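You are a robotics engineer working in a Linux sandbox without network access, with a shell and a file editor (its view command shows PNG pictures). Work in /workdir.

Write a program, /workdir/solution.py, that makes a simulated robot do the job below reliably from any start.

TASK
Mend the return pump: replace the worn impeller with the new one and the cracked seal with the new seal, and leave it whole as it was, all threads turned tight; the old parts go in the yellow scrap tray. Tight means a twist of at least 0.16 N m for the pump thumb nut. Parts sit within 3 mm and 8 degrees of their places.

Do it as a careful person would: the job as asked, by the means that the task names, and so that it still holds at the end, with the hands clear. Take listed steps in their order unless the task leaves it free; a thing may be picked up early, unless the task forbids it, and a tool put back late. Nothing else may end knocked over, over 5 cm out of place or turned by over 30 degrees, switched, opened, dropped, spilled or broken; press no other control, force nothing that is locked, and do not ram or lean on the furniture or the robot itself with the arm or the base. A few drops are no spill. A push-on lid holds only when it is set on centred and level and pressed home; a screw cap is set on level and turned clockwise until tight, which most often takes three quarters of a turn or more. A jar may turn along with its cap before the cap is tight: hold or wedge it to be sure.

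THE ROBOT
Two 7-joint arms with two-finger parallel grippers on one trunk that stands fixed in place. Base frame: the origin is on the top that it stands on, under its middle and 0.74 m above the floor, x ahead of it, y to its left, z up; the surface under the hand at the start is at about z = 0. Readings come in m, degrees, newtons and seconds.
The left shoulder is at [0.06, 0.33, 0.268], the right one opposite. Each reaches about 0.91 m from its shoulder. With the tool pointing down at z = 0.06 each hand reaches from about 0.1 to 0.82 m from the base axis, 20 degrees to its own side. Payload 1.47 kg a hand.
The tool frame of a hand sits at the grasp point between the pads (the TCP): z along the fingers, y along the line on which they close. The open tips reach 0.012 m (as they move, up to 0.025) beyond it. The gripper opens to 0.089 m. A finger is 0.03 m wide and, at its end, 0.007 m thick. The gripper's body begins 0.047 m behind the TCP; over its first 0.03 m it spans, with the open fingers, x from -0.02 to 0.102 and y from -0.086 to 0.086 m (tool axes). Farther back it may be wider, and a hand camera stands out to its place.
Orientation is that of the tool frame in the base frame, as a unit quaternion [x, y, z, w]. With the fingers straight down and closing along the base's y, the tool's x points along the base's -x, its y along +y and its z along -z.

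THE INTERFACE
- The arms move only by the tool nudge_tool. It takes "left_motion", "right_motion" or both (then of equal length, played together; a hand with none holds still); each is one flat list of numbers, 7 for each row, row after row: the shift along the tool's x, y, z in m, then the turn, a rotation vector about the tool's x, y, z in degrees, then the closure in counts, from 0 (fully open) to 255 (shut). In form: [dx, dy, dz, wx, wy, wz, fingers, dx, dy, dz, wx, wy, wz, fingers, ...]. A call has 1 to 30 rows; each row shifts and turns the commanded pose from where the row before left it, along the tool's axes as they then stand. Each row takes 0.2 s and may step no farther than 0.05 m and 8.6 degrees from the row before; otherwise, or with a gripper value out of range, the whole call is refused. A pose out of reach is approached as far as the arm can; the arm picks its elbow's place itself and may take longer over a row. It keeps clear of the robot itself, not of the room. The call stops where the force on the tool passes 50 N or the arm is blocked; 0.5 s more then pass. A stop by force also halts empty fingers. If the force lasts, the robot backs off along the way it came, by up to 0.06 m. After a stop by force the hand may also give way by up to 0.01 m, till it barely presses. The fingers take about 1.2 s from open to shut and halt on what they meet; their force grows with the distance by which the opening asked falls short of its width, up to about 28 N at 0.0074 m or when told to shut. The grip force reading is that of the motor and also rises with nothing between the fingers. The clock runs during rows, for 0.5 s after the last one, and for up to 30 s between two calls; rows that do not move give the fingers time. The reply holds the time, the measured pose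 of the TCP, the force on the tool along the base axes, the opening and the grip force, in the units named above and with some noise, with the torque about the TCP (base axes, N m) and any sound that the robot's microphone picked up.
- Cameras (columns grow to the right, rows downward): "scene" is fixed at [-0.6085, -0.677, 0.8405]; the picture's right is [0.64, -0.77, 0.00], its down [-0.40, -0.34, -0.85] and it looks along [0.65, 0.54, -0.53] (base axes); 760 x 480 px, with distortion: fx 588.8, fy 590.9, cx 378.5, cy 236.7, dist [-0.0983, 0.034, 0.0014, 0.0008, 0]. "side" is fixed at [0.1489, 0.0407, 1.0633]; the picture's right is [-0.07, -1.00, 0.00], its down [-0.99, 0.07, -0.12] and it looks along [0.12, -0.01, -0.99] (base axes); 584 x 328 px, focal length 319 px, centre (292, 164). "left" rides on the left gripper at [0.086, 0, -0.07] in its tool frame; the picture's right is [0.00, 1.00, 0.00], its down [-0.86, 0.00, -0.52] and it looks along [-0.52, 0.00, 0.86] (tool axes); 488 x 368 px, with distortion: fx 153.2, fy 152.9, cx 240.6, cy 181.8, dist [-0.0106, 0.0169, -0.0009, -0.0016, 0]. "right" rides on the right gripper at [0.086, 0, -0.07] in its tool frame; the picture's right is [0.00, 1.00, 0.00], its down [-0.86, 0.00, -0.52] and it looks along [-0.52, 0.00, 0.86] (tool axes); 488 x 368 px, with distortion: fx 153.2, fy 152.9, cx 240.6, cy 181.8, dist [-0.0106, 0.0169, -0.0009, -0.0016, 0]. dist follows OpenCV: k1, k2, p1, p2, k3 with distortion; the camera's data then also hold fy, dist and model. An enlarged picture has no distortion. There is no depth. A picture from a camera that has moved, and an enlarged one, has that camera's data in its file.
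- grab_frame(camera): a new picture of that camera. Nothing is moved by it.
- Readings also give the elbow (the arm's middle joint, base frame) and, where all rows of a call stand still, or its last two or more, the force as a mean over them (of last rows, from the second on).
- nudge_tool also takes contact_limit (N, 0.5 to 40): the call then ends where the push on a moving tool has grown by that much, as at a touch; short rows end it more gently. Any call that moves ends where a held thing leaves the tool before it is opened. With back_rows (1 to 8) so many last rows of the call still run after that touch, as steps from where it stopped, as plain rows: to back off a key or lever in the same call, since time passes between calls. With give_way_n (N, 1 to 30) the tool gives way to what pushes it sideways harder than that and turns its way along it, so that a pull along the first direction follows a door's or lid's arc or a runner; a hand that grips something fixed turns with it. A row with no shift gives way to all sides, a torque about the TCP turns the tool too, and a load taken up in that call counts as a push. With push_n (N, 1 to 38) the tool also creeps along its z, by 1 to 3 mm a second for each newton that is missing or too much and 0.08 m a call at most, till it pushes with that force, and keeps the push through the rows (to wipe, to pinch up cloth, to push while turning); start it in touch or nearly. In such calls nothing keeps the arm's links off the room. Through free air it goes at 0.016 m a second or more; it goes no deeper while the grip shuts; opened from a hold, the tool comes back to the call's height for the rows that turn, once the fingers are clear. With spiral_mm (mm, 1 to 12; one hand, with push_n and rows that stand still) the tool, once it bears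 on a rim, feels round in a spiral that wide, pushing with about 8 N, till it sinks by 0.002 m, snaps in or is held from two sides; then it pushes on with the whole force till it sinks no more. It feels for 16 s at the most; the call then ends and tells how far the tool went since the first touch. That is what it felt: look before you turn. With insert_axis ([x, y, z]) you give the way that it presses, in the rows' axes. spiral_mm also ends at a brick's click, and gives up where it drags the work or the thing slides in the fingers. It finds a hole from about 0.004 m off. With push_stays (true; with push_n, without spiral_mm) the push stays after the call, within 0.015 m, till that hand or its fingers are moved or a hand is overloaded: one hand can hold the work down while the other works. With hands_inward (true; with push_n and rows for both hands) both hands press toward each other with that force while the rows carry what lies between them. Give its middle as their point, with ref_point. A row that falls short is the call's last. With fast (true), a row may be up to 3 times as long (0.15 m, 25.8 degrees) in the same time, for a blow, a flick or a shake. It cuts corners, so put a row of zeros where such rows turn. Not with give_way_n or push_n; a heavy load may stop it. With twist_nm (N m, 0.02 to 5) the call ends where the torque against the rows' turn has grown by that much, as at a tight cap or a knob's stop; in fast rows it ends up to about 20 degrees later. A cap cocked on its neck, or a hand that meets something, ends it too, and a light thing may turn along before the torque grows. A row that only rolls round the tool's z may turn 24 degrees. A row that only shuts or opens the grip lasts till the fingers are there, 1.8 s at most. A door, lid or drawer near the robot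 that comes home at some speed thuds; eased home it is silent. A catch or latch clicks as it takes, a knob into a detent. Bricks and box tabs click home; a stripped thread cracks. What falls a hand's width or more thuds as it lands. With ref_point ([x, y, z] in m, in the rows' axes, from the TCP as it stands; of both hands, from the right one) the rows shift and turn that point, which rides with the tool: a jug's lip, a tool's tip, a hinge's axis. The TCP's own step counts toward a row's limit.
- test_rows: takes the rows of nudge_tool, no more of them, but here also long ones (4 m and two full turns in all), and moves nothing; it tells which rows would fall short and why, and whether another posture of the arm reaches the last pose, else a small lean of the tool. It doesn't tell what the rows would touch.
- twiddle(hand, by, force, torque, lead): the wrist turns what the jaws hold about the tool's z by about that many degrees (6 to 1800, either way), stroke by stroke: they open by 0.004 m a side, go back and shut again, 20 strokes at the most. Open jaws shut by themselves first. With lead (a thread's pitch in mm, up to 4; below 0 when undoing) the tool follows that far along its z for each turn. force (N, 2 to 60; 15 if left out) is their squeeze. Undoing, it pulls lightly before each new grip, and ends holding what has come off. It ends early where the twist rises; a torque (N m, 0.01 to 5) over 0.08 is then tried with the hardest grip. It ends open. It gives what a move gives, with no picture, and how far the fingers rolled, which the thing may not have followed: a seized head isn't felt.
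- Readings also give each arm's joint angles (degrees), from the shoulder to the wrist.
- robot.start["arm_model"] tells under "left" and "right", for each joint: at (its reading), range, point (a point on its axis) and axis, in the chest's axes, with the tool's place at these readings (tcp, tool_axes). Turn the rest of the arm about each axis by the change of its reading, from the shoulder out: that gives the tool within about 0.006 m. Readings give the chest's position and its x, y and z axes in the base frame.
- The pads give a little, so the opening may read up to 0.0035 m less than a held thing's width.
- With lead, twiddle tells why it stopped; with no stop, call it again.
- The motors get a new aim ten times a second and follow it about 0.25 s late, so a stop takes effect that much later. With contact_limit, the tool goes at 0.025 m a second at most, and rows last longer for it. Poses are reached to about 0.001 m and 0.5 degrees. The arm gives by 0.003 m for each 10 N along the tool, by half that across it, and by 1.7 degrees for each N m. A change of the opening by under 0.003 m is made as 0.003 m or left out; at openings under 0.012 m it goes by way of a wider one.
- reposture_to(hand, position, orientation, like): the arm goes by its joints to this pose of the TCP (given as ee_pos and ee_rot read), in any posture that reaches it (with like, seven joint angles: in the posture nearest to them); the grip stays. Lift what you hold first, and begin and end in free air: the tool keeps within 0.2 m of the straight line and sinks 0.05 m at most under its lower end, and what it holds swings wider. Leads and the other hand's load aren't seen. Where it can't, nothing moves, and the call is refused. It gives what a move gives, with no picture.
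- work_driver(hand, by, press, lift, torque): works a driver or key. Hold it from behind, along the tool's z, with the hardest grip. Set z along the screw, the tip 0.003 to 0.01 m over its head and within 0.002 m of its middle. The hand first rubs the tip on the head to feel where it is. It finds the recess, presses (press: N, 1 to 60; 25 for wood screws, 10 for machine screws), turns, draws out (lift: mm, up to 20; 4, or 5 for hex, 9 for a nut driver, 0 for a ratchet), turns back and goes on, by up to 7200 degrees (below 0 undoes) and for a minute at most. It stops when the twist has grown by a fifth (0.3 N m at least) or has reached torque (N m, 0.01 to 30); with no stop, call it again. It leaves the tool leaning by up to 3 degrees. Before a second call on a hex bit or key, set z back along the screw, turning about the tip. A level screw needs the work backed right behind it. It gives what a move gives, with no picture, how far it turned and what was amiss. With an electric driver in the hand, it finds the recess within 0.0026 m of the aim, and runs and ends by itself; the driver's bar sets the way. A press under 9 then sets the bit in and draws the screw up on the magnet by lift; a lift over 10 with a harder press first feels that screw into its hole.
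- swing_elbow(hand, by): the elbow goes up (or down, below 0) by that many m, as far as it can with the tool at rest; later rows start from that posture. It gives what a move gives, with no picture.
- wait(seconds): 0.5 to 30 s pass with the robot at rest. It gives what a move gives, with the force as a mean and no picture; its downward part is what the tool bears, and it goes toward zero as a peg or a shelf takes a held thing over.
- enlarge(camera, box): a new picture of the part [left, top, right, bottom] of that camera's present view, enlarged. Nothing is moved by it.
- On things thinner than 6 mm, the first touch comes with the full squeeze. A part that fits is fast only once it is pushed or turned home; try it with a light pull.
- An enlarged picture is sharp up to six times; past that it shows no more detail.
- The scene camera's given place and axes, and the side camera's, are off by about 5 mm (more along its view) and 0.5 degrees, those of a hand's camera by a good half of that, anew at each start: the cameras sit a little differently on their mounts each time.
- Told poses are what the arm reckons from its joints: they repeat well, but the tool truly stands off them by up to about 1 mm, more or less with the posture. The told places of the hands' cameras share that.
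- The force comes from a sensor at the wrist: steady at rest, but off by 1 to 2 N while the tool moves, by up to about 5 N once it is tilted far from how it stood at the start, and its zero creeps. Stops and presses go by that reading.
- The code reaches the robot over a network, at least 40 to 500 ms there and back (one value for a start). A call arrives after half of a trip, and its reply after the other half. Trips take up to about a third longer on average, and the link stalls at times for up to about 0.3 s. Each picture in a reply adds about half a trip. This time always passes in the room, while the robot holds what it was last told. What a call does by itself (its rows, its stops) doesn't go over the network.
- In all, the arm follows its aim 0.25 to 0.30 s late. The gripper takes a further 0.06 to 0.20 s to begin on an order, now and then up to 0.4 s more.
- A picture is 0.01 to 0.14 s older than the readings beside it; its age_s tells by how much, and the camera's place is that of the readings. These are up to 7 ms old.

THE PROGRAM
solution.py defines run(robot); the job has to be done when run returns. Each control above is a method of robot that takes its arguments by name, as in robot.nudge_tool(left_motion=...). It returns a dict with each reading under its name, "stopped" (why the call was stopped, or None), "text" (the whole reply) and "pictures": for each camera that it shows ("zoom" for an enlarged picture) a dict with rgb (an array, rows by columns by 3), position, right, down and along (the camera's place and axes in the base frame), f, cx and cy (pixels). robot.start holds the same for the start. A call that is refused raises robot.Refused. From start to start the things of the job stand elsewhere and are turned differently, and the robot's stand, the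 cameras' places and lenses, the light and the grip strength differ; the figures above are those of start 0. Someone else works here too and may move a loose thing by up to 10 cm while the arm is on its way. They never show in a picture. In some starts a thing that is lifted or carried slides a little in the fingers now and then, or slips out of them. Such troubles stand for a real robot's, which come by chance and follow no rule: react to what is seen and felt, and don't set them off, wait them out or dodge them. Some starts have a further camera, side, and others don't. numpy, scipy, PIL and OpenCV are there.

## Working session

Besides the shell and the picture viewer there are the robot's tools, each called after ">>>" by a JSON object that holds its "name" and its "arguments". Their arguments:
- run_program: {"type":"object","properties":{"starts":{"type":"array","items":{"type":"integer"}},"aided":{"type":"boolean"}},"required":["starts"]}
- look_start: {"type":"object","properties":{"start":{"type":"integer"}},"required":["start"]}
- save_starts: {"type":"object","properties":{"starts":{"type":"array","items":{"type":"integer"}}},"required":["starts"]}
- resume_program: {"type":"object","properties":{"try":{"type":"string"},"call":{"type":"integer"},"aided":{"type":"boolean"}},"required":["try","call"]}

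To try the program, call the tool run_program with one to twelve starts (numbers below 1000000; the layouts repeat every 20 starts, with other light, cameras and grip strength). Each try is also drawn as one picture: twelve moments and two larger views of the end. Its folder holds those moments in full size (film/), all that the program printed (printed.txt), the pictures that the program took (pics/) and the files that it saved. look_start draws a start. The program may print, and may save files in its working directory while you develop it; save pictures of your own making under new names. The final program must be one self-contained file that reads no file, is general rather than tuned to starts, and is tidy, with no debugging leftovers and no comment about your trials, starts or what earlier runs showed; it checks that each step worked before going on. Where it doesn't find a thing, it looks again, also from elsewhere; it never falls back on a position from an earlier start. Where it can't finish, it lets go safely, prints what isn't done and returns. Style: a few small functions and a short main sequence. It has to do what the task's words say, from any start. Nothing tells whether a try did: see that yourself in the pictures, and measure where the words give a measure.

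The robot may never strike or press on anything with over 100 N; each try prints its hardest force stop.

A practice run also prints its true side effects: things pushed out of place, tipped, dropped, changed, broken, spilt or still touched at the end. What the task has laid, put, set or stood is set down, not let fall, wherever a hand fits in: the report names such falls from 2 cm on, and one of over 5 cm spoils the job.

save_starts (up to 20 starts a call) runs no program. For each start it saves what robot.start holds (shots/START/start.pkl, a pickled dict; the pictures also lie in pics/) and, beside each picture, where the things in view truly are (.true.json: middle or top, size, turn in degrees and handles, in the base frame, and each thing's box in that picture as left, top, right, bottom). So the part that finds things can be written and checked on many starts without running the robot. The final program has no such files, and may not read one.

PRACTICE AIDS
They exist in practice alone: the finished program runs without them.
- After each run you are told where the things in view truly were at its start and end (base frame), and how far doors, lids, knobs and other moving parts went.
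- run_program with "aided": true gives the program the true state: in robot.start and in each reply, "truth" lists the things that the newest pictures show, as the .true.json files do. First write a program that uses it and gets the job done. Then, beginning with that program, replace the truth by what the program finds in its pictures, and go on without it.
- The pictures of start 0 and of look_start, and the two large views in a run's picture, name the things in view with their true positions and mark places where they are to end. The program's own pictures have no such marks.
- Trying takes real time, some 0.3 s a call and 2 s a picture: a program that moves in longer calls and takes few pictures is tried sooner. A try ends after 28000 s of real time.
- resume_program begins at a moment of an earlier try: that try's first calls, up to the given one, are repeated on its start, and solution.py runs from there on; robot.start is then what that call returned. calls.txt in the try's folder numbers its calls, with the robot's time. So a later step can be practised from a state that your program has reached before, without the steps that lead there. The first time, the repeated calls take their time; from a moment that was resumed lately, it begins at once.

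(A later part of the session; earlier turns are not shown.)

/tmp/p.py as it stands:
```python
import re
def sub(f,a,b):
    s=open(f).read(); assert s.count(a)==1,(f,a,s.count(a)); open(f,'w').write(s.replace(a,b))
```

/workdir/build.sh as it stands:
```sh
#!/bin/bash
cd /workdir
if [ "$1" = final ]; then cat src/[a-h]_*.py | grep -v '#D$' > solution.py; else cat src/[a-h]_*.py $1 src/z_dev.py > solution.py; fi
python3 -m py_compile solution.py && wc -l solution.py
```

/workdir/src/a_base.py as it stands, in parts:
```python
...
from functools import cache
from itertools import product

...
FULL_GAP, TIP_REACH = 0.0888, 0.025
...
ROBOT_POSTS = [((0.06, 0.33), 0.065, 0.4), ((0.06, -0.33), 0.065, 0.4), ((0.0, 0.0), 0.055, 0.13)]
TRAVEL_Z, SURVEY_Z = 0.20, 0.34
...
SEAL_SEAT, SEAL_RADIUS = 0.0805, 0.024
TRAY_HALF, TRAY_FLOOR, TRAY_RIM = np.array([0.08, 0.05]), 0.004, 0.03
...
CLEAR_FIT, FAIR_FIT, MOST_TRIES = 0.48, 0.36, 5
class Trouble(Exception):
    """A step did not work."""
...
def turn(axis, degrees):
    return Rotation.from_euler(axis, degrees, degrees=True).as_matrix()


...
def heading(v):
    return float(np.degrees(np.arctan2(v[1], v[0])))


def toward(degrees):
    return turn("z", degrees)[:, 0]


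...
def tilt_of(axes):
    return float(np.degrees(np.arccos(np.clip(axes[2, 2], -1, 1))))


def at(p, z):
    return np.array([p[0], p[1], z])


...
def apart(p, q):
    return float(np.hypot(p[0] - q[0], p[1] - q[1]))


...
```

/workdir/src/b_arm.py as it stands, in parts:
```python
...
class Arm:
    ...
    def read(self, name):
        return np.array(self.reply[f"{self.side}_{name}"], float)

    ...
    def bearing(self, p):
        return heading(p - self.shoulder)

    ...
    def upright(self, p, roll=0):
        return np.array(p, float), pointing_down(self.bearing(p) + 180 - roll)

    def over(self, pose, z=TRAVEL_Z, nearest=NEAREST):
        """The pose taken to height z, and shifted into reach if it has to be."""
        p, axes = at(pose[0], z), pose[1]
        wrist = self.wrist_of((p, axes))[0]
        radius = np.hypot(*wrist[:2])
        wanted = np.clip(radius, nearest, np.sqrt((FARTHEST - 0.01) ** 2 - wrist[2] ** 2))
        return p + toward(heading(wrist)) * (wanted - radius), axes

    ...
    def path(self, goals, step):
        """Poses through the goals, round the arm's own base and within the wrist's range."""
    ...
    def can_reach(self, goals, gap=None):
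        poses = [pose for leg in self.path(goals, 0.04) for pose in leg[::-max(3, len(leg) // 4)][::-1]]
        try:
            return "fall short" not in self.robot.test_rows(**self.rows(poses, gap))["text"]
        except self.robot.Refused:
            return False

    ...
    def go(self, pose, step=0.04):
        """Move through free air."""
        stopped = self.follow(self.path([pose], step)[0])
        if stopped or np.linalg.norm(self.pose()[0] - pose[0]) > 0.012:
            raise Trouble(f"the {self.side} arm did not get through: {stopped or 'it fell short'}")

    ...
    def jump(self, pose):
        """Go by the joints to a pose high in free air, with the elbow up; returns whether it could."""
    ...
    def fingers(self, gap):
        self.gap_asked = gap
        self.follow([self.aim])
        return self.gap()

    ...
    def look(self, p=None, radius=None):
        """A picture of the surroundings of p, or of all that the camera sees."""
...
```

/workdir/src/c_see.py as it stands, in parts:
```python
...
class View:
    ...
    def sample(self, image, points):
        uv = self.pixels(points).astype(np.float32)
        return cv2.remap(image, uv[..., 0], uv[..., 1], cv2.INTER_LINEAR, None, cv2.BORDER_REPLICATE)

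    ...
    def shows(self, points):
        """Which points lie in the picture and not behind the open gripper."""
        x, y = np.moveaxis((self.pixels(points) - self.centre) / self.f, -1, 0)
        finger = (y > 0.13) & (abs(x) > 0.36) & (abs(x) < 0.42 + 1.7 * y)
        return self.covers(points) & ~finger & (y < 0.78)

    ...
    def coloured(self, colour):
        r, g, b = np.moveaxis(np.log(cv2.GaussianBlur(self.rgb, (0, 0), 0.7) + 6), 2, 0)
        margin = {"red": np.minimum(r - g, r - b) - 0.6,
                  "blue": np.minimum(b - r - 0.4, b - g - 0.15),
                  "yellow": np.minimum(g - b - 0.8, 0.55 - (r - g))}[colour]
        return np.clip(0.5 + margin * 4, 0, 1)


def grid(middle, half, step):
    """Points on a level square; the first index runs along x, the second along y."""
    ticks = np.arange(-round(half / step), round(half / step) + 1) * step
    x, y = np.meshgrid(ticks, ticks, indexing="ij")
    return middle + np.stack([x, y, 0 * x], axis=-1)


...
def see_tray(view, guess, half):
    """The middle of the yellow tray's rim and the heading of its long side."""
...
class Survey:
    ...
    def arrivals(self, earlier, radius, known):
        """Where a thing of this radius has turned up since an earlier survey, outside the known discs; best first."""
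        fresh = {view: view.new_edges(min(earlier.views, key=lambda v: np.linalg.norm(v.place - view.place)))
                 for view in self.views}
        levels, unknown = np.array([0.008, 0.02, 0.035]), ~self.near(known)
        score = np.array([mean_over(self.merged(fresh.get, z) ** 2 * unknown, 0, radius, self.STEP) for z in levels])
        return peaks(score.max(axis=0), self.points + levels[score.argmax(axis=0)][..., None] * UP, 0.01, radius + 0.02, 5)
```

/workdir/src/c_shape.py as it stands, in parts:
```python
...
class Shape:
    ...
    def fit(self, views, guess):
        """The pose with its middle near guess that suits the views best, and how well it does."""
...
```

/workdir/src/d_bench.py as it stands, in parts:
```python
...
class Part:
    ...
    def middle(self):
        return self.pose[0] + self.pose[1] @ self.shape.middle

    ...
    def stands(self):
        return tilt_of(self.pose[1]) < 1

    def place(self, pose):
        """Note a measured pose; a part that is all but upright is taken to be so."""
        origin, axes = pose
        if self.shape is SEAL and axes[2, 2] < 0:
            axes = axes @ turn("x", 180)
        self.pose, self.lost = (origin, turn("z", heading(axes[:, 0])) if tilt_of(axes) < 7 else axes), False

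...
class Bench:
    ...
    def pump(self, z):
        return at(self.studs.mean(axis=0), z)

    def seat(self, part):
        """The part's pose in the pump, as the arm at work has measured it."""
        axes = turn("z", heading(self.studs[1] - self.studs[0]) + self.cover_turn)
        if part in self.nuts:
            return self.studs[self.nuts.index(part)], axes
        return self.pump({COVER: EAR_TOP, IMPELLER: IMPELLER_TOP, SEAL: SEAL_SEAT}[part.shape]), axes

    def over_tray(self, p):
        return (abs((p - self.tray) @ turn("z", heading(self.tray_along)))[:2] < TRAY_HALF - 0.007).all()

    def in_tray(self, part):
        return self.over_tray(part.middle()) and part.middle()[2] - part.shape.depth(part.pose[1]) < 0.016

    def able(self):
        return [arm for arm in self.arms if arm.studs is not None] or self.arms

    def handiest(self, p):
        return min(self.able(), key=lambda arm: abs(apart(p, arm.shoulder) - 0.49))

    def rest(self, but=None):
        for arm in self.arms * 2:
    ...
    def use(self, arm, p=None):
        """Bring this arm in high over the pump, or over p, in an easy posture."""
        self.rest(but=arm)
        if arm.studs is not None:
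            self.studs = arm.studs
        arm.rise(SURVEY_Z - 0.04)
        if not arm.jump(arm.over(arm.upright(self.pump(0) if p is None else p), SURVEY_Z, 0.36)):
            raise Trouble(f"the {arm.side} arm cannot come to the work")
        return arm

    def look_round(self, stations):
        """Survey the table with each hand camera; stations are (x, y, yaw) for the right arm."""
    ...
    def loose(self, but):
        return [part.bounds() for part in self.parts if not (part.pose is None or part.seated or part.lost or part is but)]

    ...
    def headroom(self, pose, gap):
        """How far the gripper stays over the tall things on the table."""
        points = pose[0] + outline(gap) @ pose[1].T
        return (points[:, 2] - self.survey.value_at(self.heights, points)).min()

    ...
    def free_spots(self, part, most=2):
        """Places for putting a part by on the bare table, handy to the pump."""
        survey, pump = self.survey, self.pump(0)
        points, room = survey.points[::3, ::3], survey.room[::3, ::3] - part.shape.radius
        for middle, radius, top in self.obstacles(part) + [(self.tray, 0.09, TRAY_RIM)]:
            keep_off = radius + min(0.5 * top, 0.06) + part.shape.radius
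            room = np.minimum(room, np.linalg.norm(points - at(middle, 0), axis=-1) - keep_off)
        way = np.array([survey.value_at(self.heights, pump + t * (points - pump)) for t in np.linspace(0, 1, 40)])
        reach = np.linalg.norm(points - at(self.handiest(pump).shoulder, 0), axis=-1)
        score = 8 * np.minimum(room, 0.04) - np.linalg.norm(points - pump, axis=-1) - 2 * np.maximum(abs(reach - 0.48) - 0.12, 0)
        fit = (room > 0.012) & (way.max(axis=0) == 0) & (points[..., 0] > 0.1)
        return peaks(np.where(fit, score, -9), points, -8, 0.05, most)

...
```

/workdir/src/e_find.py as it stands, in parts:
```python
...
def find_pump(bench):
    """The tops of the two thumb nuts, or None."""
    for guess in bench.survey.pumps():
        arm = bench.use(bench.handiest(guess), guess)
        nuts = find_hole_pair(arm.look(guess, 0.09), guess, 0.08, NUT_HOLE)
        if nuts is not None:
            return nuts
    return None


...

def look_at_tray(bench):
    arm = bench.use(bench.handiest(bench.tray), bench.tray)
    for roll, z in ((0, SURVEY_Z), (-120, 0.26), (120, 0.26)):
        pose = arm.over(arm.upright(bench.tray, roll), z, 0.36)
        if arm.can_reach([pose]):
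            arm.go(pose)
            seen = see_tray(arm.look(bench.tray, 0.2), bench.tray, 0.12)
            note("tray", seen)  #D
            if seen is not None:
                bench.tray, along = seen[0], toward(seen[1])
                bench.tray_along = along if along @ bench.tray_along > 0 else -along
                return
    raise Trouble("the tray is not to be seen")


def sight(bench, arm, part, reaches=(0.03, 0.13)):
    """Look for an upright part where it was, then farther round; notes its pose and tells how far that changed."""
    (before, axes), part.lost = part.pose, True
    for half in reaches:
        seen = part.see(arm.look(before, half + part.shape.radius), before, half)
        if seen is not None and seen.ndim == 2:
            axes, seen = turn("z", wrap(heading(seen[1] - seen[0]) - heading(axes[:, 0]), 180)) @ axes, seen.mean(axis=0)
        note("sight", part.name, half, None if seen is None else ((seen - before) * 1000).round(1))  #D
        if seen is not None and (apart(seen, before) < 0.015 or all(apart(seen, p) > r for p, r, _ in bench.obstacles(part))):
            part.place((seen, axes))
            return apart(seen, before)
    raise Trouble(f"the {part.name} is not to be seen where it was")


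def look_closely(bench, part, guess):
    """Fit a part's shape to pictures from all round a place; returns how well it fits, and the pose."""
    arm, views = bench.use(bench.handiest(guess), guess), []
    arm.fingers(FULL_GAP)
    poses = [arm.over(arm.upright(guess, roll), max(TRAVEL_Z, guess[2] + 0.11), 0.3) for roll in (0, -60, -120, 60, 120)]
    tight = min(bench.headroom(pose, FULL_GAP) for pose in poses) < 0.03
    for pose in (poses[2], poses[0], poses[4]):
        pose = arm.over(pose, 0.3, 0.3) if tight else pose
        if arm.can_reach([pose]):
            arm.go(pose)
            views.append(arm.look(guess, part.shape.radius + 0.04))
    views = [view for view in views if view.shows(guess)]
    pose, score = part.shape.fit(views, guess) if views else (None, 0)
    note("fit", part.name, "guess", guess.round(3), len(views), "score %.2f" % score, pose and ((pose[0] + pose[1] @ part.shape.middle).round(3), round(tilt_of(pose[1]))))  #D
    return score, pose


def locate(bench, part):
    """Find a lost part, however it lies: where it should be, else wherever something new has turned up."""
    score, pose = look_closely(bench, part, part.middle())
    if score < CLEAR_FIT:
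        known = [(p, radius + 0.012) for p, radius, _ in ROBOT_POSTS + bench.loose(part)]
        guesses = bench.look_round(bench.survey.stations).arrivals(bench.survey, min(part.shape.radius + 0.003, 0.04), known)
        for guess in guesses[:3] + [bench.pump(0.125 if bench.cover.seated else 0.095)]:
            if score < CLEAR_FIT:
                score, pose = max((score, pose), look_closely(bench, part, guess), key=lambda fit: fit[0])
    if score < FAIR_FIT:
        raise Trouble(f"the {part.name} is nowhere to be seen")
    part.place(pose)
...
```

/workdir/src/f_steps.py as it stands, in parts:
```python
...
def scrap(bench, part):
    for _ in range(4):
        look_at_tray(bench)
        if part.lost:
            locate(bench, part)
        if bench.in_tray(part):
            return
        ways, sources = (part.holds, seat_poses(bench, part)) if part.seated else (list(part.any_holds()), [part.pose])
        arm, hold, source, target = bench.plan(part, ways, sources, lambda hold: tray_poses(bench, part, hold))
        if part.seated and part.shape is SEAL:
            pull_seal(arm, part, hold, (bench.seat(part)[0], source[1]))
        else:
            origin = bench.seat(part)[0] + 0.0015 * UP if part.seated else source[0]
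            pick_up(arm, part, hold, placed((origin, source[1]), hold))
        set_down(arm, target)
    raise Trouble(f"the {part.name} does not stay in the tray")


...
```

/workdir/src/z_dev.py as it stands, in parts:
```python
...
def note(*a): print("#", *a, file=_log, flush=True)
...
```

```bash
cd /workdir; for s in 0 1; do echo == $s; grep "^#" runs/031_start$s/log.txt | cut -c1-260 | tail -32; done; grep -n REFUSED runs/031_start0/log.txt | head -5; echo == 4;  grep "^#" runs/031_start4/log.txt | cut -c1-260
```

```text
== 0
# set down -0.0002
# sight thumb nut 0.03 [-0.4 -0.7  0. ]
# STEP undo the second nut after call 121
# plan thumb nut left 1.77 tests 2 [([0.211, -0.078, 0.14], 20, 0, 0, 1.89), ([0.322, -0.14, 0.031], 29, 0, 0, 0.05)]
# set down 0.0001
# sight thumb nut 0.03 [-0.7  0.7  0. ]
# STEP take the cover off after call 200
# plan cover left 4.28 tests 2 [([0.209, -0.03, 0.142], -68, 0, 0, 4.17), ([0.389, 0.137, 0.059], 30, 0, 0, 0.0)]
# set down 0.0004
# sight cover 0.03 [-1.2 -0.9 -0.1]
# STEP scrap the worn impeller after call 222
# tray (array([0.18877838, 0.19292975, 0.03      ]), -53.97262954711914)
# plan worn impeller right 1.0 tests 2 [([0.211, -0.03, 0.108], -27, 0, 0, 0.95), ([0.168, 0.221, 0.068], 34, 0, 0, 0.0)]
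# set down 0.0012
# tray (array([0.18896271, 0.19290561, 0.03      ]), -53.8646240234375)
# fit worn impeller guess [0.168 0.221 0.03 ] 0 score 0.00 None
# TROUBLE the right arm cannot come to the work
# STEP scrap the worn impeller after call 271
# tray (array([0.18879784, 0.19319479, 0.03      ]), -53.97262954711914)
# fit worn impeller guess [0.168 0.221 0.03 ] 0 score 0.00 None
# TROUBLE the right arm cannot come to the work
# STEP scrap the worn impeller after call 293
# tray (array([0.1890519 , 0.19341144, 0.03      ]), -54.027610778808594)
# TROUBLE the right arm cannot come to the work
# STEP scrap the worn impeller after call 299
# tray (array([0.18917148, 0.19303729, 0.03      ]), -53.8418083190918)
# TROUBLE the right arm cannot come to the work
# STEP scrap the worn impeller after call 305
# tray (array([0.18908231, 0.19297246, 0.03      ]), -53.97262954711914)
# TROUBLE the right arm cannot come to the work
# STEP scrap the worn impeller after call 311
# wall 350
== 1
# plan worn impeller right 1.3 tests 2 [([0.209, 0.071, 0.108], -20, 0, 0, 0.95), ([0.295, 0.339, 0.069], -5, 12, 12, 0.0)]
# set down 0.001
# tray (array([0.27565137, 0.31895683, 0.03      ]), 52.00126647949219)
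# fit worn impeller guess [0.297 0.347 0.032] 3 score 0.47 (array([0.299, 0.353, 0.031]), 1)
# fit worn impeller guess [0.298 0.356 0.008] 3 score 0.43 (array([0.299, 0.353, 0.028]), 0)
# fit worn impeller guess [ 0.434 -0.244  0.035] 3 score 0.17 (array([ 0.404, -0.217,  0.055]), 60)
# fit worn impeller guess [0.286 0.316 0.035] 3 score 0.28 (array([0.307, 0.33 , 0.056]), 19)
# fit worn impeller guess [0.209 0.071 0.095] 3 score 0.64 (array([0.206, 0.067, 0.064]), 19)
# plan worn impeller right 2.41 tests 2 [([0.209, 0.072, 0.1], 18, 0, 19, 2.01), ([0.3, 0.343, 0.068], 32, 12, 12, 0.0)]
# TROUBLE something is in the way of the fingers at the worn impeller
# STEP scrap the worn impeller after call 337
# tray (array([0.27587199, 0.31873587, 0.03      ]), 51.666664123535156)
# fit worn impeller guess [0.206 0.067 0.064] 3 score 0.67 (array([0.208, 0.075, 0.064]), 15)
# plan worn impeller right 2.28 tests 2 [([0.21, 0.07, 0.1], -18, 0, 15, 1.96), ([0.297, 0.334, 0.066], -3, 12, 26, 0.0)]
# TROUBLE something is in the way of the fingers at the worn impeller
# STEP scrap the worn impeller after call 366
# tray (array([0.27564507, 0.31880124, 0.03      ]), 52.12501525878906)
# fit worn impeller guess [0.208 0.075 0.064] 3 score 0.69 (array([0.213, 0.071, 0.063]), 16)
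# plan worn impeller right 3.77 tests 2 [([0.208, 0.071, 0.099], 61, 0, 16, 3.38), ([0.295, 0.334, 0.066], -13, 12, 28, 0.0)]
# TROUBLE something is in the way of the fingers at the worn impeller
# STEP scrap the worn impeller after call 396
# tray (array([0.2759471 , 0.31890698, 0.03      ]), 52.02839660644531)
# fit worn impeller guess [0.213 0.071 0.063] 3 score 0.68 (array([0.206, 0.074, 0.063]), 17)
# plan worn impeller right 2.59 tests 2 [([0.21, 0.07, 0.099], -63, 0, 17, 2.19), ([0.295, 0.335, 0.066], -30, 12, 27, 0.0)]
# TROUBLE something is in the way of the fingers at the worn impeller
# STEP scrap the worn impeller after call 427
# tray (array([0.27585345, 0.31871002, 0.03      ]), 52.04576873779297)
# fit worn impeller guess [0.206 0.074 0.063] 3 score 0.68 (array([0.214, 0.071, 0.063]), 17)
# plan worn impeller right 4.36 tests 2 [([0.213, 0.071, 0.098], 54, 15, 17, 3.8), ([0.294, 0.332, 0.062], -11, 9, 41, 0.0)]
# TROUBLE something is in the way of the fingers at the worn impeller
# STEP scrap the worn impeller after call 457
# wall 574
345:271 reposture_to {'hand': 'right', 'position': [0.17, 0.228, 0.34]} REFUSED it found no way there; nothing moved
371:293 reposture_to {'hand': 'right', 'position': [0.17, 0.228, 0.34]} REFUSED it found no way there; nothing moved
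379:298 reposture_to {'hand': 'right', 'position': [0.168, 0.221, 0.34]} REFUSED it found no way there; nothing moved
388:304 reposture_to {'hand': 'right', 'position': [0.168, 0.221, 0.34]} REFUSED it found no way there; nothing moved
397:310 reposture_to {'hand': 'right', 'position': [0.168, 0.221, 0.34]} REFUSED it found no way there; nothing moved
== 4
# STEP find the pump and the spares after call 0
# found [array([ 0.186, -0.272,  0.02 ]), array([0.238, 0.044, 0.04 ]), array([0.226, 0.316, 0.015])] [[0.15960905 0.11984245 0.126     ]
# calibrated left 5 [  2.7  -0.5   1.2   1.5   2.8   0.9 160.7 117.5 160.   21.4] 1.9
# calibrated right 5 [  2.2   0.9  -0.7  -3.1   0.2  -0.2 161.6 117.8 161.   21.8] 2.8
# outlet [0.2916417 0.2686246] -90.30751153371355
# STEP undo the first nut after call 50
# plan thumb nut right 1.77 tests 2 [([0.162, 0.118, 0.14], -12, 0, 0, 1.72), ([0.286, -0.044, 0.031], 22, 0, 0, 0.05)]
# set down -0.0003
# sight thumb nut 0.03 [0.4 0.2 0. ]
# STEP undo the second nut after call 122
# plan thumb nut right 1.77 tests 2 [([0.161, 0.022, 0.14], -16, 0, 0, 1.72), ([0.298, 0.136, 0.031], -12, 0, 0, 0.05)]
# set down -0.0
# sight thumb nut 0.03 [-0.4 -1.   0. ]
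# STEP take the cover off after call 194
# plan cover right 4.33 tests 2 [([0.161, 0.07, 0.142], 76, 0, 0, 4.17), ([0.431, -0.245, 0.059], -2, 0, 0, 0.0)]
# set down 0.002
# sight cover 0.03 [0.1 0.3 0. ]
# STEP scrap the worn impeller after call 218
# tray (array([0.22357207, 0.31754224, 0.03      ]), -69.07550048828125)
# plan worn impeller right 1.2 tests 2 [([0.161, 0.07, 0.108], -14, 0, 0, 0.95), ([0.211, 0.342, 0.069], -13, 12, 12, 0.03)]
# set down 0.0006
# tray (array([0.2232075 , 0.31748251, 0.03      ]), -68.80594635009766)
# fit worn impeller guess [0.211 0.35  0.032] 1 score 0.56 (array([0.185, 0.349, 0.019]), 75)
# STEP scrap the cracked seal after call 257
# tray (array([0.22329254, 0.31736139, 0.03      ]), -68.96248626708984)
# plan cracked seal right 1.7 tests 2 [([0.185, 0.07, 0.104], -21, 7, 0, 1.55), ([0.255, 0.287, 0.04], -30, 5, 12, 0.0)]
# set down -0.005
# tray (array([0.22304422, 0.3175041 , 0.03      ]), -68.87527465820312)
# fit cracked seal guess [0.237 0.282 0.012] 3 score 0.88 (array([0.239, 0.282, 0.005]), 178)
# STEP fit the new seal after call 304
# plan new seal left 1.77 tests 2 [([0.203, -0.255, 0.044], -29, 7, 0, 0.0), ([0.182, 0.058, 0.104], 58, 7, 0, 1.55)]
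# sight new seal 0.03 [ 1.8  2.8 -1.1]
# sight new seal 0.03 [-0.7 -0.1  0.1]
# held new seal None
# seal touch 0.0021
# seal press -0.0006
# sight new seal 0.008 [-0.1  0.3 -0.2]
# STEP fit the new impeller after call 335
# plan new impeller right 1.27 tests 2 [([0.238, 0.044, 0.064], 50, 0, 0, 0.31), ([0.16, 0.069, 0.108], -14, 0, 0, 0.95)]
# star [0.23705175 0.04744042 0.052     ] 0.2875117063522339
# sight new impeller 0.03 [-0.9  3.4  0. ]
# star [0.23721316 0.04704133 0.052     ] 0.26224273443222046
# sight new impeller 0.03 [ 0.2 -0.4  0. ]
# star [0.16366973 0.0700591  0.15140005] 0.13771991431713104
# held new impeller None
# home new impeller 0.0002
# star [0.16117933 0.06923987 0.096     ] 0.2849445641040802
# sight new impeller 0.008 [-0.1 -0.6  0. ]
# STEP fit the cover after call 363
# plan cover right 0.57 tests 2 [([0.431, -0.244, 0.059], -5, 0, 0, 0.0), ([0.161, 0.07, 0.142], 76, 0, 0, 0.4)]
# sight cover 0.03 [-0.1 -0.  -0.3]
# sight cover 0.03 [-0.3  0.  -0.5]
# held cover [-0.1 -0.1  0.6]
# twist -0.0
# home cover -0.0005
# STEP tighten the first nut after call 388
# plan thumb nut right 1.77 tests 2 [([0.286, -0.044, 0.031], 22, 0, 0, 0.05), ([0.162, 0.118, 0.14], -12, 0, 0, 1.72)]
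# sight thumb nut 0.03 [-0.6 -1.4  0. ]
# sight thumb nut 0.03 [0.6 0.9 0. ]
# held thumb nut [1.1 0.4 0. ]
# home thumb nut 0.0004
# sight thumb nut 0.008 [-0.3 -0.3  0. ]
# STEP tighten the second nut after call 466
# plan thumb nut right 1.77 tests 2 [([0.298, 0.135, 0.031], -12, 0, 0, 0.05), ([0.161, 0.022, 0.14], -16, 0, 0, 1.72)]
# sight thumb nut 0.03 [-0.1 -0.1  0. ]
# sight thumb nut 0.03 [0.3 0.3 0. ]
# held thumb nut [1.3 0.3 0. ]
# home thumb nut -0.0001
# sight thumb nut 0.008 [ 0.4 -0.1  0. ]
# wall 758
```

```bash
cd /workdir; cat mont.py; ls runs/031_start1/pics | head -80 | tr '\n' ' '; cat src/off.py; grep -n "pic\|^# fit\|^# tray" runs/031_start1/log.txt | cut -c1-120 | sed -n 15,60p
```

```text
import cv2,numpy as np,sys
def mont(ims,cols,labels=None):
    h=max(i.shape[0] for i in ims); w=max(i.shape[1] for i in ims)
    rows=(len(ims)+cols-1)//cols
    out=np.zeros((rows*h,cols*w,3),np.uint8)
    for k,i in enumerate(ims):
        i=i.copy()
        if i.ndim==2: i=cv2.cvtColor(i,cv2.COLOR_GRAY2BGR)
        if labels: cv2.putText(i,str(labels[k]),(4,18),0,0.6,(0,255,255),2)
        out[k//cols*h:k//cols*h+i.shape[0],k%cols*w:k%cols*w+i.shape[1]]=i
    return out
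if __name__=='__main__':
    out=sys.argv[1]; cols=int(sys.argv[2]); sc=float(sys.argv[3]); fs=sys.argv[4:]
    ims=[cv2.resize(cv2.imread(f),None,fx=sc,fy=sc,interpolation=cv2.INTER_AREA if sc<1 else cv2.INTER_CUBIC) for f in fs]
    cv2.imwrite(out,mont(ims,cols,[f.split('/')[-1][:-4] if 'shots' not in f else f.split('/')[1] for f in fs]))
000_left.json 000_left.png 000_right.json 000_right.png 000_scene.json 000_scene.png 000_side.json 000_side.png 005_zoom.json 005_zoom.png 007_zoom.json 007_zoom.png 012_zoom.json 012_zoom.png 015_zoom.json 015_zoom.png 019_zoom.json 019_zoom.png 025_zoom.json 025_zoom.png 028_zoom.json 028_zoom.png 032_zoom.json 032_zoom.png 036_zoom.json 036_zoom.png 039_zoom.json 039_zoom.png 046_zoom.json 046_zoom.png 050_zoom.json 050_zoom.png 053_zoom.json 053_zoom.png 057_zoom.json 057_zoom.png 060_zoom.json 060_zoom.png 154_zoom.json 154_zoom.png 235_zoom.json 235_zoom.png 260_zoom.json 260_zoom.png 265_zoom.json 265_zoom.png 293_zoom.json 293_zoom.png 298_zoom.json 298_zoom.png 302_zoom.json 302_zoom.png 305_zoom.json 305_zoom.png 309_zoom.json 309_zoom.png 311_zoom.json 311_zoom.png 316_zoom.json 316_zoom.png 318_zoom.json 318_zoom.png 324_zoom.json 324_zoom.png 327_zoom.json 327_zoom.png 330_zoom.json 330_zoom.png 337_zoom.json 337_zoom.png 340_zoom.json 340_zoom.png 343_zoom.json 343_zoom.png 350_zoom.json 350_zoom.png 353_zoom.json 353_zoom.png 356_zoom.json 356_zoom.png import json,glob,sys,os
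sys.path.insert(0,'/workdir')
from mont import mont
def note(*a): pass
for n in os.environ.get('PARTS','a_base b_arm c_see c_shape').split(): exec(open('/workdir/src/%s.py'%n).read())
def pic(f,mount=None):
    d=json.load(open(f[:-4]+'.json')); d['rgb']=cv2.imread(f)[...,::-1]
    v=View(d,np.zeros(6) if mount is None else mount); v.name=f; return v
def pics(run,mount=None): return [pic(f,mount) for f in sorted(glob.glob(run+'/pics/*zoom.png'))]
def truth(s):
    T={}
    for f in glob.glob(f'/workdir/shots/{s%20}/pics/*.true.json'):
        for t in json.load(open(f))['things']:
            T.setdefault(t['name'],set()).add(tuple(t.get('centre',t.get('top'))))
    return {k:np.array(sorted(v)) for k,v in T.items()}
def closeups(run):
    L=[l for l in open(run+'/log.txt') if l.startswith('# CLOSE')]
    F=sorted(glob.glob(run+'/pics/*zoom.png'))[-len(L):]; M=json.load(open(run+'/mounts.json')); out={}
    for f,l in zip(F,L):
        out.setdefault((l.split('[')[0][8:-1],tuple(json.loads(l[l.index('['):l.index(']')+1]))),[]).append(pic(f,np.array(M[l.split()[-1]])))
    return out
def shape_of(name): return NUT if 'nut' in name else COVER if 'cover' in name else SEAL if 'seal' in name else IMPELLER
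def overlay(v,shape,pose,scale=.5):
    im=cv2.imread(v.name); k=np.argmax(shape.EYES@((v.camera()[0]-pose[0])@pose[1]))
    for u in v.pixels(pose[0]+shape.contours[k][shape.visible[k]]@pose[1].T): cv2.circle(im,(int(u[0]),int(u[1])),2,(0,255,0),-1)
    return cv2.resize(im,None,fx=scale,fy=scale,interpolation=cv2.INTER_AREA)
62:50 pic right
160:127 pic right
253:199 pic right
287:222 pic right
294:227 pic right
295:# tray (array([0.27576962, 0.31920819, 0.03      ]), 51.709835052490234)
323:253 pic right
325:# tray (array([0.27565137, 0.31895683, 0.03      ]), 52.00126647949219)
330:258 pic right
333:261 pic right
336:264 pic right
337:# fit worn impeller guess [0.297 0.347 0.032] 3 score 0.47 (array([0.299, 0.353, 0.031]), 1)
341:268 pic right
344:270 pic right
348:274 pic left
350:276 pic left
356:282 pic right
359:285 pic right
362:288 pic right
363:# fit worn impeller guess [0.298 0.356 0.008] 3 score 0.43 (array([0.299, 0.353, 0.028]), 0)
369:294 pic right
372:297 pic right
375:300 pic right
376:# fit worn impeller guess [ 0.434 -0.244  0.035] 3 score 0.17 (array([ 0.404, -0.217,  0.055]), 60)
382:306 pic right
385:309 pic right
388:312 pic right
389:# fit worn impeller guess [0.286 0.316 0.035] 3 score 0.28 (array([0.307, 0.33 , 0.056]), 19)
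395:318 pic right
398:321 pic right
401:324 pic right
402:# fit worn impeller guess [0.209 0.071 0.095] 3 score 0.64 (array([0.206, 0.067, 0.064]), 19)
423:342 pic right
424:# tray (array([0.27587199, 0.31873587, 0.03      ]), 51.666664123535156)
429:347 pic right
432:350 pic right
435:353 pic right
436:# fit worn impeller guess [0.206 0.067 0.064] 3 score 0.67 (array([0.208, 0.075, 0.064]), 15)
457:371 pic right
458:# tray (array([0.27564507, 0.31880124, 0.03      ]), 52.12501525878906)
463:376 pic right
466:379 pic right
469:382 pic right
470:# fit worn impeller guess [0.208 0.075 0.064] 3 score 0.69 (array([0.213, 0.071, 0.063]), 16)
492:401 pic right
493:# tray (array([0.2759471 , 0.31890698, 0.03      ]), 52.02839660644531)
```

```bash
cd /workdir; P=runs/031_start1/pics; python3 mont.py /tmp/m.png 3 0.5 $P/293_zoom.png $P/298_zoom.png $P/302_zoom.png $P/305_zoom.png $P/350_zoom.png $P/353_zoom.png; ls runs/031_start4/pics/*zoom.png | wc -l; ls runs/031_start1/pics/*zoom.png | wc -l
```

```text
45
55
```

View /tmp/m.png

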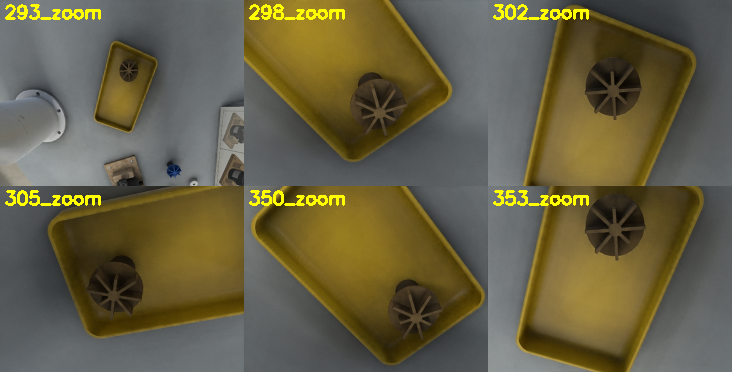

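```bash
cd /workdir; P=runs/031_start4/pics; ls $P/*zoom.png | sed -n '19,45p' | xargs python3 mont.py /tmp/m.png 7 0.4
```

```text
(no output)
```

View /tmp/m.png

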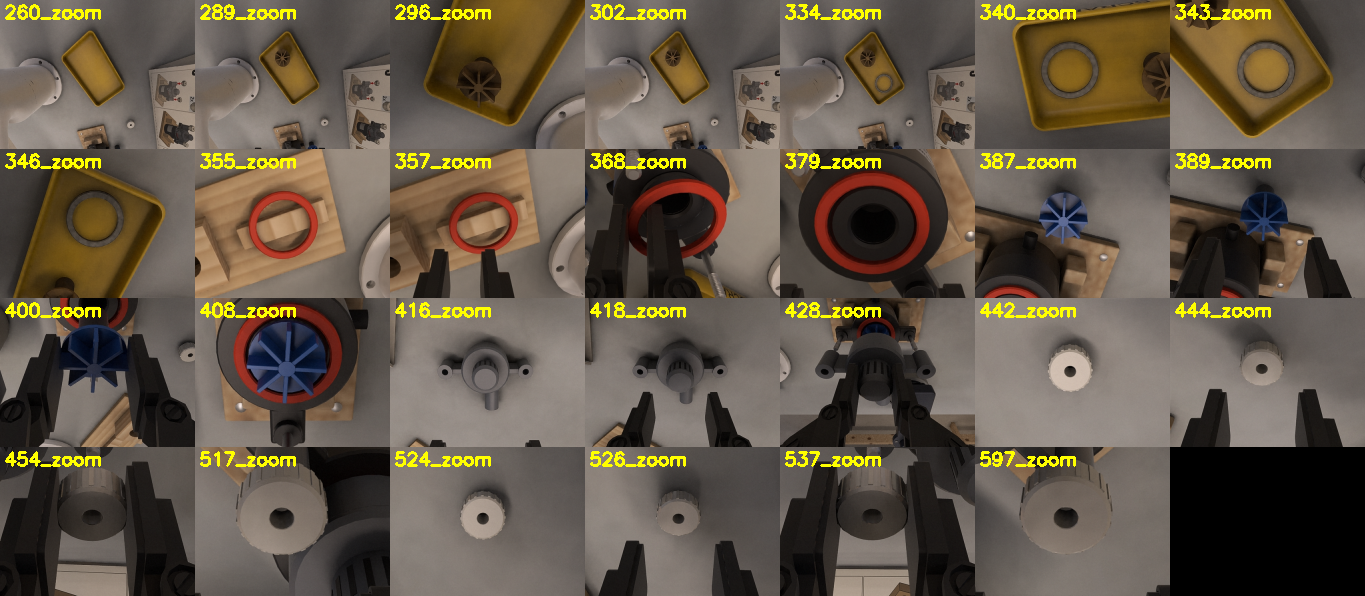

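```bash
cd /workdir; python3 - <<'E'
import sys; sys.path.insert(0,'/tmp')
from p import sub
f='src/d_bench.py'
sub(f,'''        return (abs((p - self.tray) @ turn("z", heading(self.tray_along)))[:2] < TRAY_HALF - 0.007).all()
''','''        return (abs((p - self.tray) @ turn("z", heading(self.tray_along)))[..., :2] < TRAY_HALF - 0.007).all(axis=-1)

    def in_pump_body(self, p, well=0.0):
        """Which points lie in the pump's body, outside a well of this radius."""
        radius = np.linalg.norm((p - self.pump(0))[..., :2], axis=-1)
        return (radius >= well) & (radius < 0.032) & (p[..., 2] < SEAL_SEAT - 0.007)
''')
sub(f,'''    def handiest(self, p):
        return min(self.able(), key=lambda arm: abs(apart(p, arm.shoulder) - 0.49))
''','''    def handiest(self, p):
        """The arms, first the one that is better placed for p."""
        return sorted(self.able(), key=lambda arm: abs(apart(p, arm.shoulder) - 0.45))
''')
sub(f,'''        if not arm.jump(arm.over(arm.upright(self.pump(0) if p is None else p), SURVEY_Z, 0.36)):
            raise Trouble(f"the {arm.side} arm cannot come to the work")
        return arm
''','''        p = self.pump(0) if p is None else p
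        if not any(arm.jump(arm.over(arm.upright(p + back * toward(arm.bearing(p))), SURVEY_Z, 0.36)) for back in (0, -0.1, -0.2)):
            raise Trouble(f"the {arm.side} arm cannot come to the work")
        return arm

    def views(self, p, radius, stations):
        """Pictures of p, one by one, with either arm from these stations (roll, z) over it."""
        for arm in self.handiest(p):
            self.use(arm, p).fingers(FULL_GAP)
            tall = any(self.headroom(arm.over(arm.upright(p, roll), TRAVEL_Z, 0.3), FULL_GAP) < 0.03 for roll in range(-120, 121, 60))
            for roll, z in stations:
                pose = arm.over(arm.upright(p, roll), max(z, 0.3 * tall), 0.3)
                if arm.can_reach([pose]):
                    arm.go(pose)
                    view = arm.look(p, radius)
                    if view.shows(p):
                        yield view
''')
sub(f,'at(self.handiest(pump).shoulder, 0)','at(self.handiest(pump)[0].shoulder, 0)')
f='src/e_find.py'
sub(f,'bench.use(bench.handiest(guess), guess)\n        nuts','bench.use(bench.handiest(guess)[0], guess)\n        nuts')
s=open(f).read()
a=s.index('def look_at_tray'); b=s.index('def sight')
s=s[:a]+'''def look_at_tray(bench):
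    """Note where the tray stands now; returns the picture."""
    for view in bench.views(bench.tray, 0.2, [(0, SURVEY_Z), (-120, 0.26), (120, 0.26)]):
        seen = see_tray(view, bench.tray, 0.12)
        note("tray", seen)  #D
        if seen is not None:
            bench.tray, along = seen[0], toward(seen[1])
            bench.tray_along = along if along @ bench.tray_along > 0 else -along
            return view
    raise Trouble("the tray is not to be seen")


def seen_in_tray(bench, part):
    """Whether something hides the tray's yellow floor where the part should lie."""
    view, points = look_at_tray(bench), grid(part.middle(), 0.03, 0.001)
    hidden = np.mean((1 - view.sample(view.coloured("yellow"), points)) * bench.over_tray(points))
    note("in tray", part.name, round(hidden, 2))  #D
    return bench.in_tray(part) and hidden > 0.12


'''+s[b:]
a=s.index('def look_closely')
s=s[:a]+'''def look_closely(bench, part, guess):
    """Fit a part's shape to pictures from all round a place; returns how well it fits, and the pose."""
    if bench.in_pump_body(guess):
        return 0, None
    stations = [(roll, max(TRAVEL_Z, guess[2] + 0.11)) for roll in (-120, 0, 120)]
    views = list(islice(bench.views(guess, part.shape.radius + 0.04, stations), 3))
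    if len(views) < 2:
        return 0, None
    pose, score = part.shape.fit(views, guess)
    note("fit", part.name, "guess", guess.round(3), len(views), "score %.2f" % score, (pose[0] + pose[1] @ part.shape.middle).round(3), round(tilt_of(pose[1])))  #D
    return score * (not bench.in_pump_body(pose[0] + part.shape.rim @ pose[1].T, 0.014).any()), pose


def locate(bench, part):
    """Find a lost part, however it lies: where it should be, else where something new has turned up, else on the pump."""
    score, pose = look_closely(bench, part, part.middle())
    if score < CLEAR_FIT:
        known = [(p, radius + 0.012) for p, radius, _ in ROBOT_POSTS + bench.loose(part)] + [(bench.pump(0), 0.04)]
        guesses = bench.look_round(bench.survey.stations).arrivals(bench.survey, min(part.shape.radius + 0.003, 0.04), known)
        for guess in guesses[:3] + [at(bench.seat(part)[0], bench.seat(part)[0][2] + 0.005)]:
            if score < CLEAR_FIT:
                score, pose = max((score, pose), look_closely(bench, part, guess), key=lambda fit: fit[0])
    if score < FAIR_FIT:
        raise Trouble(f"the {part.name} is nowhere to be seen")
    part.place(pose)
    offset = pose[0] - bench.seat(part)[0]
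    part.seated = part.seated and part.stands() and np.hypot(*offset[:2]) < 0.0035 and abs(offset[2]) < 0.009
'''
open(f,'w').write(s)
sub('src/a_base.py','from itertools import product','from itertools import islice, product')
f='src/f_steps.py'
sub(f,'''        look_at_tray(bench)
        if part.lost:
            locate(bench, part)
        if bench.in_tray(part):
            return
''','''        if seen_in_tray(bench, part):
            part.lost = False
        if part.lost:
            locate(bench, part)
        if bench.in_tray(part):
            return
''')
E
./build.sh; grep -n "held\|seal\|home" runs/031_start4/log.txt | grep -v "^.*T " | head -5; sed -n '/STEP tighten the first/,/STEP tighten the second/p' runs/031_start4/log.txt | cut -c1-330 | tail -62 | grep -v "   T"
```

```text
1481 solution.py
330:# STEP scrap the cracked seal after call 257
340:# plan cracked seal right 1.7 tests 2 [([0.185, 0.07, 0.104], -21, 7, 0, 1.55), ([0.255, 0.287, 0.04], -30, 5, 12, 0.0)]
383:# fit cracked seal guess [0.237 0.282 0.012] 3 score 0.88 (array([0.239, 0.282, 0.005]), 178)
384:# STEP fit the new seal after call 304
390:# plan new seal left 1.77 tests 2 [([0.203, -0.255, 0.044], -29, 7, 0, 0.0), ([0.182, 0.058, 0.104], 58, 7, 0, 1.55)]
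415 nud r t 585.9 [0.1619, 0.118, 0.1454] F [-0.2, 0.6, -0.2] gap 0.0248 28.0 q [66, 4, 11, 126, -1, 50, -109]  
416 nud r t 589.4 [0.1597, 0.1186, 0.1449] F [-4.2, 2.2, -0.5] gap 0.0248 27.9 q [70, 4, 8, 127, 0, 49, 111] {'twist_nm': 0.11} 
417 nud r t 590.8 [0.1597, 0.1186, 0.1449] F [-0.1, 0.3, -0.3] gap 0.0308 0.0 q [70, 4, 8, 127, 0, 49, 111]  
418 nud r t 593.4 [0.1614, 0.1177, 0.1447] F [-0.4, 0.4, -0.5] gap 0.0308 0.1 q [57, 4, 20, 127, -2, 49, -109]  
419 nud r t 594.2 [0.1618, 0.1181, 0.1445] F [-0.4, 0.2, -0.3] gap 0.0308 0.0 q [57, 4, 20, 126, -2, 50, -108]  
420 nud r t 595.4 [0.1617, 0.1183, 0.1446] F [-0.1, 1.1, -0.1] gap 0.0248 27.9 q [57, 4, 20, 126, -2, 50, -108]  
421 nud r t 599.2 [0.1599, 0.1188, 0.1439] F [-3.2, 3.1, -0.1] gap 0.0248 28.1 q [62, 4, 15, 126, -1, 49, 111] {'twist_nm': 0.11} 
422 nud r t 600.6 [0.1599, 0.1188, 0.1439] F [-0.1, 0.0, -0.5] gap 0.0308 0.0 q [62, 4, 15, 126, -1, 49, 111]  
423 nud r t 603.3 [0.1617, 0.1183, 0.1451] F [-0.1, 0.1, -0.2] gap 0.0308 0.1 q [50, 5, 27, 126, -3, 50, -108]  
424 nud r t 604.2 [0.1618, 0.1176, 0.143] F [0.0, 0.2, -0.3] gap 0.0308 0.1 q [50, 5, 27, 127, -3, 49, -108]  
425 nud r t 605.4 [0.162, 0.118, 0.1432] F [0.1, 2.0, -0.4] gap 0.0248 28.1 q [50, 5, 27, 127, -3, 49, -108]  
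426 nud r t 608.4 [0.1596, 0.1185, 0.1425] F [-3.4, 3.7, -0.1] gap 0.0248 28.2 q [57, 5, 20, 127, -2, 49, 111] {'twist_nm': 0.11} 
427 nud r t 609.8 [0.1597, 0.1185, 0.1425] F [0.1, 0.6, 0.0] gap 0.0308 0.1 q [57, 5, 20, 127, -2, 49, 112]  
428 nud r t 612.5 [0.1619, 0.1176, 0.1438] F [0.0, 0.4, 0.0] gap 0.0308 0.1 q [45, 5, 32, 127, -4, 49, -108]  
429 nud r t 613.3 [0.1612, 0.1177, 0.142] F [0.1, 0.3, 0.0] gap 0.0308 0.0 q [45, 5, 32, 127, -4, 49, -107]  
430 nud r t 614.6 [0.1612, 0.1178, 0.1431] F [0.8, 0.6, 0.9] gap 0.0248 28.1 q [45, 5, 33, 127, -3, 49, -107]  
431 nud r t 617.2 [0.16, 0.1185, 0.1424] F [-3.2, 0.4, -0.4] gap 0.0248 28.4 q [54, 5, 24, 127, -2, 49, 112] {'twist_nm': 0.11} 
432 nud r t 618.2 [0.1613, 0.1179, 0.1427] F [-0.1, 0.2, -0.4] gap 0.0308 0.0 q [54, 4, 24, 127, -3, 49, 112]  
433 nud r t 620.8 [0.1614, 0.1179, 0.1419] F [-0.2, 0.5, -0.6] gap 0.0308 0.0 q [41, 6, 36, 127, -4, 49, -107]  
434 nud r t 621.6 [0.1614, 0.1181, 0.1421] F [-0.4, 0.3, -0.3] gap 0.0308 0.0 q [41, 6, 36, 127, -4, 49, -107]  
435 nud r t 623.0 [0.1613, 0.118, 0.1431] F [-0.3, -0.6, -0.2] gap 0.024 28.3 q [41, 5, 36, 127, -4, 49, -107]  
436 nud r t 625.7 [0.1601, 0.1184, 0.1425] F [-2.7, 0.0, -0.6] gap 0.024 27.8 q [51, 5, 27, 127, -3, 49, 112] {'twist_nm': 0.11} 
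437 nud r t 626.9 [0.1613, 0.1181, 0.1424] F [0.0, 0.3, -0.5] gap 0.0312 0.1 q [51, 5, 27, 127, -3, 49, 112]  
438 nud r t 629.5 [0.1614, 0.1177, 0.1423] F [-0.2, 0.0, -0.2] gap 0.0312 0.1 q [46, 5, 31, 127, -3, 49, -108]  
439 nud r t 630.3 [0.1617, 0.1174, 0.1424] F [-0.2, 0.3, -0.3] gap 0.0312 0.1 q [46, 5, 31, 127, -3, 49, -108]  
440 nud r t 631.5 [0.1617, 0.118, 0.1425] F [-0.7, 2.6, -0.4] gap 0.024 27.6 q [46, 5, 31, 127, -3, 49, -108]  
441 nud r t 634.1 [0.1597, 0.1186, 0.142] F [-3.0, 2.9, -0.3] gap 0.024 27.5 q [55, 5, 23, 127, -2, 49, 112] {'twist_nm': 0.11} 
442 nud r t 635.5 [0.1598, 0.1187, 0.1419] F [-0.2, 0.1, -0.2] gap 0.0312 0.0 q [55, 5, 23, 126, -2, 49, 112]  
443 nud r t 638.2 [0.1612, 0.1179, 0.1422] F [-0.2, 0.0, -0.5] gap 0.0312 0.0 q [42, 5, 35, 127, -4, 49, -107]  
444 nud r t 639.0 [0.1627, 0.1176, 0.1411] F [-0.1, -0.1, -0.2] gap 0.0312 0.0 q [42, 5, 35, 127, -4, 49, -107]  
445 nud r t 639.8 [0.1612, 0.1175, 0.1409] F [-0.3, 0.0, -0.5] gap 0.0312 0.1 q [42, 5, 35, 127, -4, 48, -107]  
446 nud r t 641.2 [0.1611, 0.1179, 0.1411] F [-0.7, 1.4, -0.4] gap 0.0244 28.2 q [43, 6, 35, 127, -4, 49, -106]  
447 nud r t 643.9 [0.1601, 0.1185, 0.1405] F [-3.2, 1.0, -0.5] gap 0.024 27.8 q [52, 5, 25, 127, -3, 49, 112] {'twist_nm': 0.11} 
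448 nud r t 645.4 [0.1614, 0.1182, 0.1412] F [-0.3, 0.0, 0.0] gap 0.0312 0.1 q [52, 5, 25, 127, -3, 49, 112]  
449 nud r t 648.0 [0.1616, 0.1179, 0.1409] F [0.0, 0.0, -0.1] gap 0.0312 0.0 q [39, 6, 38, 127, -5, 49, -107]  
450 nud r t 648.8 [0.1616, 0.118, 0.141] F [-0.2, 0.2, -0.1] gap 0.0312 0.0 q [39, 6, 38, 127, -5, 49, -106]  
451 nud r t 650.1 [0.1616, 0.1181, 0.1413] F [0.5, 0.7, 0.7] gap 0.0244 27.9 q [39, 6, 38, 127, -5, 49, -106]  
452 twi r t 658.9 [0.1595, 0.1187, 0.1414] F [-0.3, 0.1, -0.4] gap 0.0376 0.0 q [50, 5, 28, 127, -3, 49, 113] {'by': 220, 'force': 60, 'lead': 1.0, 'torque': 0.22} ['fingers rolled: 220.0', 'strokes: 2']
453 nud r t 659.9 [0.1595, 0.1187, 0.1414] F [-0.5, -0.2, -0.4] gap 0.0316 0.0 q [50, 5, 28, 127, -3, 49, 113]  
454 nud r t 662.5 [0.1592, 0.1182, 0.1409] F [-0.2, 0.3, -0.6] gap 0.0316 0.1 q [37, 6, 42, 127, -6, 49, -106]  
455 nud r t 663.2 [0.1614, 0.1176, 0.1398] F [0.0, 0.3, -0.2] gap 0.0316 0.0 q [36, 6, 41, 127, -5, 48, -106]  
456 nud r t 664.6 [0.162, 0.1179, 0.14] F [1.4, 2.3, 0.0] gap 0.0248 27.5 q [36, 6, 41, 127, -5, 48, -106]  
457 twi r t 673.4 [0.1593, 0.1188, 0.14] F [0.0, 0.1, -0.4] gap 0.0376 0.0 q [48, 5, 30, 127, -3, 49, 113] {'by': 220, 'force': 60, 'lead': 1.0, 'torque': 0.22} ['fingers rolled: 220.0', 'strokes: 2']
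458 nud r t 674.4 [0.1593, 0.1188, 0.1399] F [-0.2, 0.2, -0.2] gap 0.0308 0.0 q [48, 5, 30, 127, -3, 49, 113]  
459 nud r t 677.0 [0.1594, 0.119, 0.1401] F [-0.1, 0.1, -0.5] gap 0.0308 0.0 q [35, 6, 44, 127, -6, 48, -106]  
460 nud r t 677.7 [0.1615, 0.118, 0.1394] F [-0.5, 0.3, -0.3] gap 0.0308 0.0 q [34, 6, 43, 127, -6, 48, -106]  
461 nud r t 678.9 [0.1615, 0.1179, 0.1395] F [0.0, 1.4, -0.2] gap 0.0248 27.7 q [34, 6, 43, 127, -6, 48, -106]  
462 twi r t 696.3 [0.1605, 0.1177, 0.1386] F [-0.3, 0.2, -0.4] gap 0.0376 0.2 q [42, 6, 35, 127, -5, 48, 32] {'by': 220, 'force': 60, 'lead': 1.0, 'torque': 0.22} ['fingers rolled: 175.0', 'strokes: 3', 'stopped: the twist at the wrist rose to the torque asked for']
463 nud r t 697.5 [0.1605, 0.1177, 0.1385] F [-0.4, 0.1, -0.3] gap 0.0308 0.1 q [42, 6, 35, 127, -5, 48, 32]  
464 nud r t 698.7 [0.1604, 0.1179, 0.1592] F [0.1, 0.1, -1.1] gap 0.0308 0.2 q [42, 3, 36, 126, -3, 51, 30]  
465 nud r t 699.9 [0.16, 0.1173, 0.2003] F [-0.2, 0.4, -0.5] gap 0.0308 0.0 q [42, -1, 36, 122, 0, 58, 28]  
466 pic right
# sight thumb nut 0.008 [-0.3 -0.3  0. ]
# STEP tighten the second nut after call 466
```

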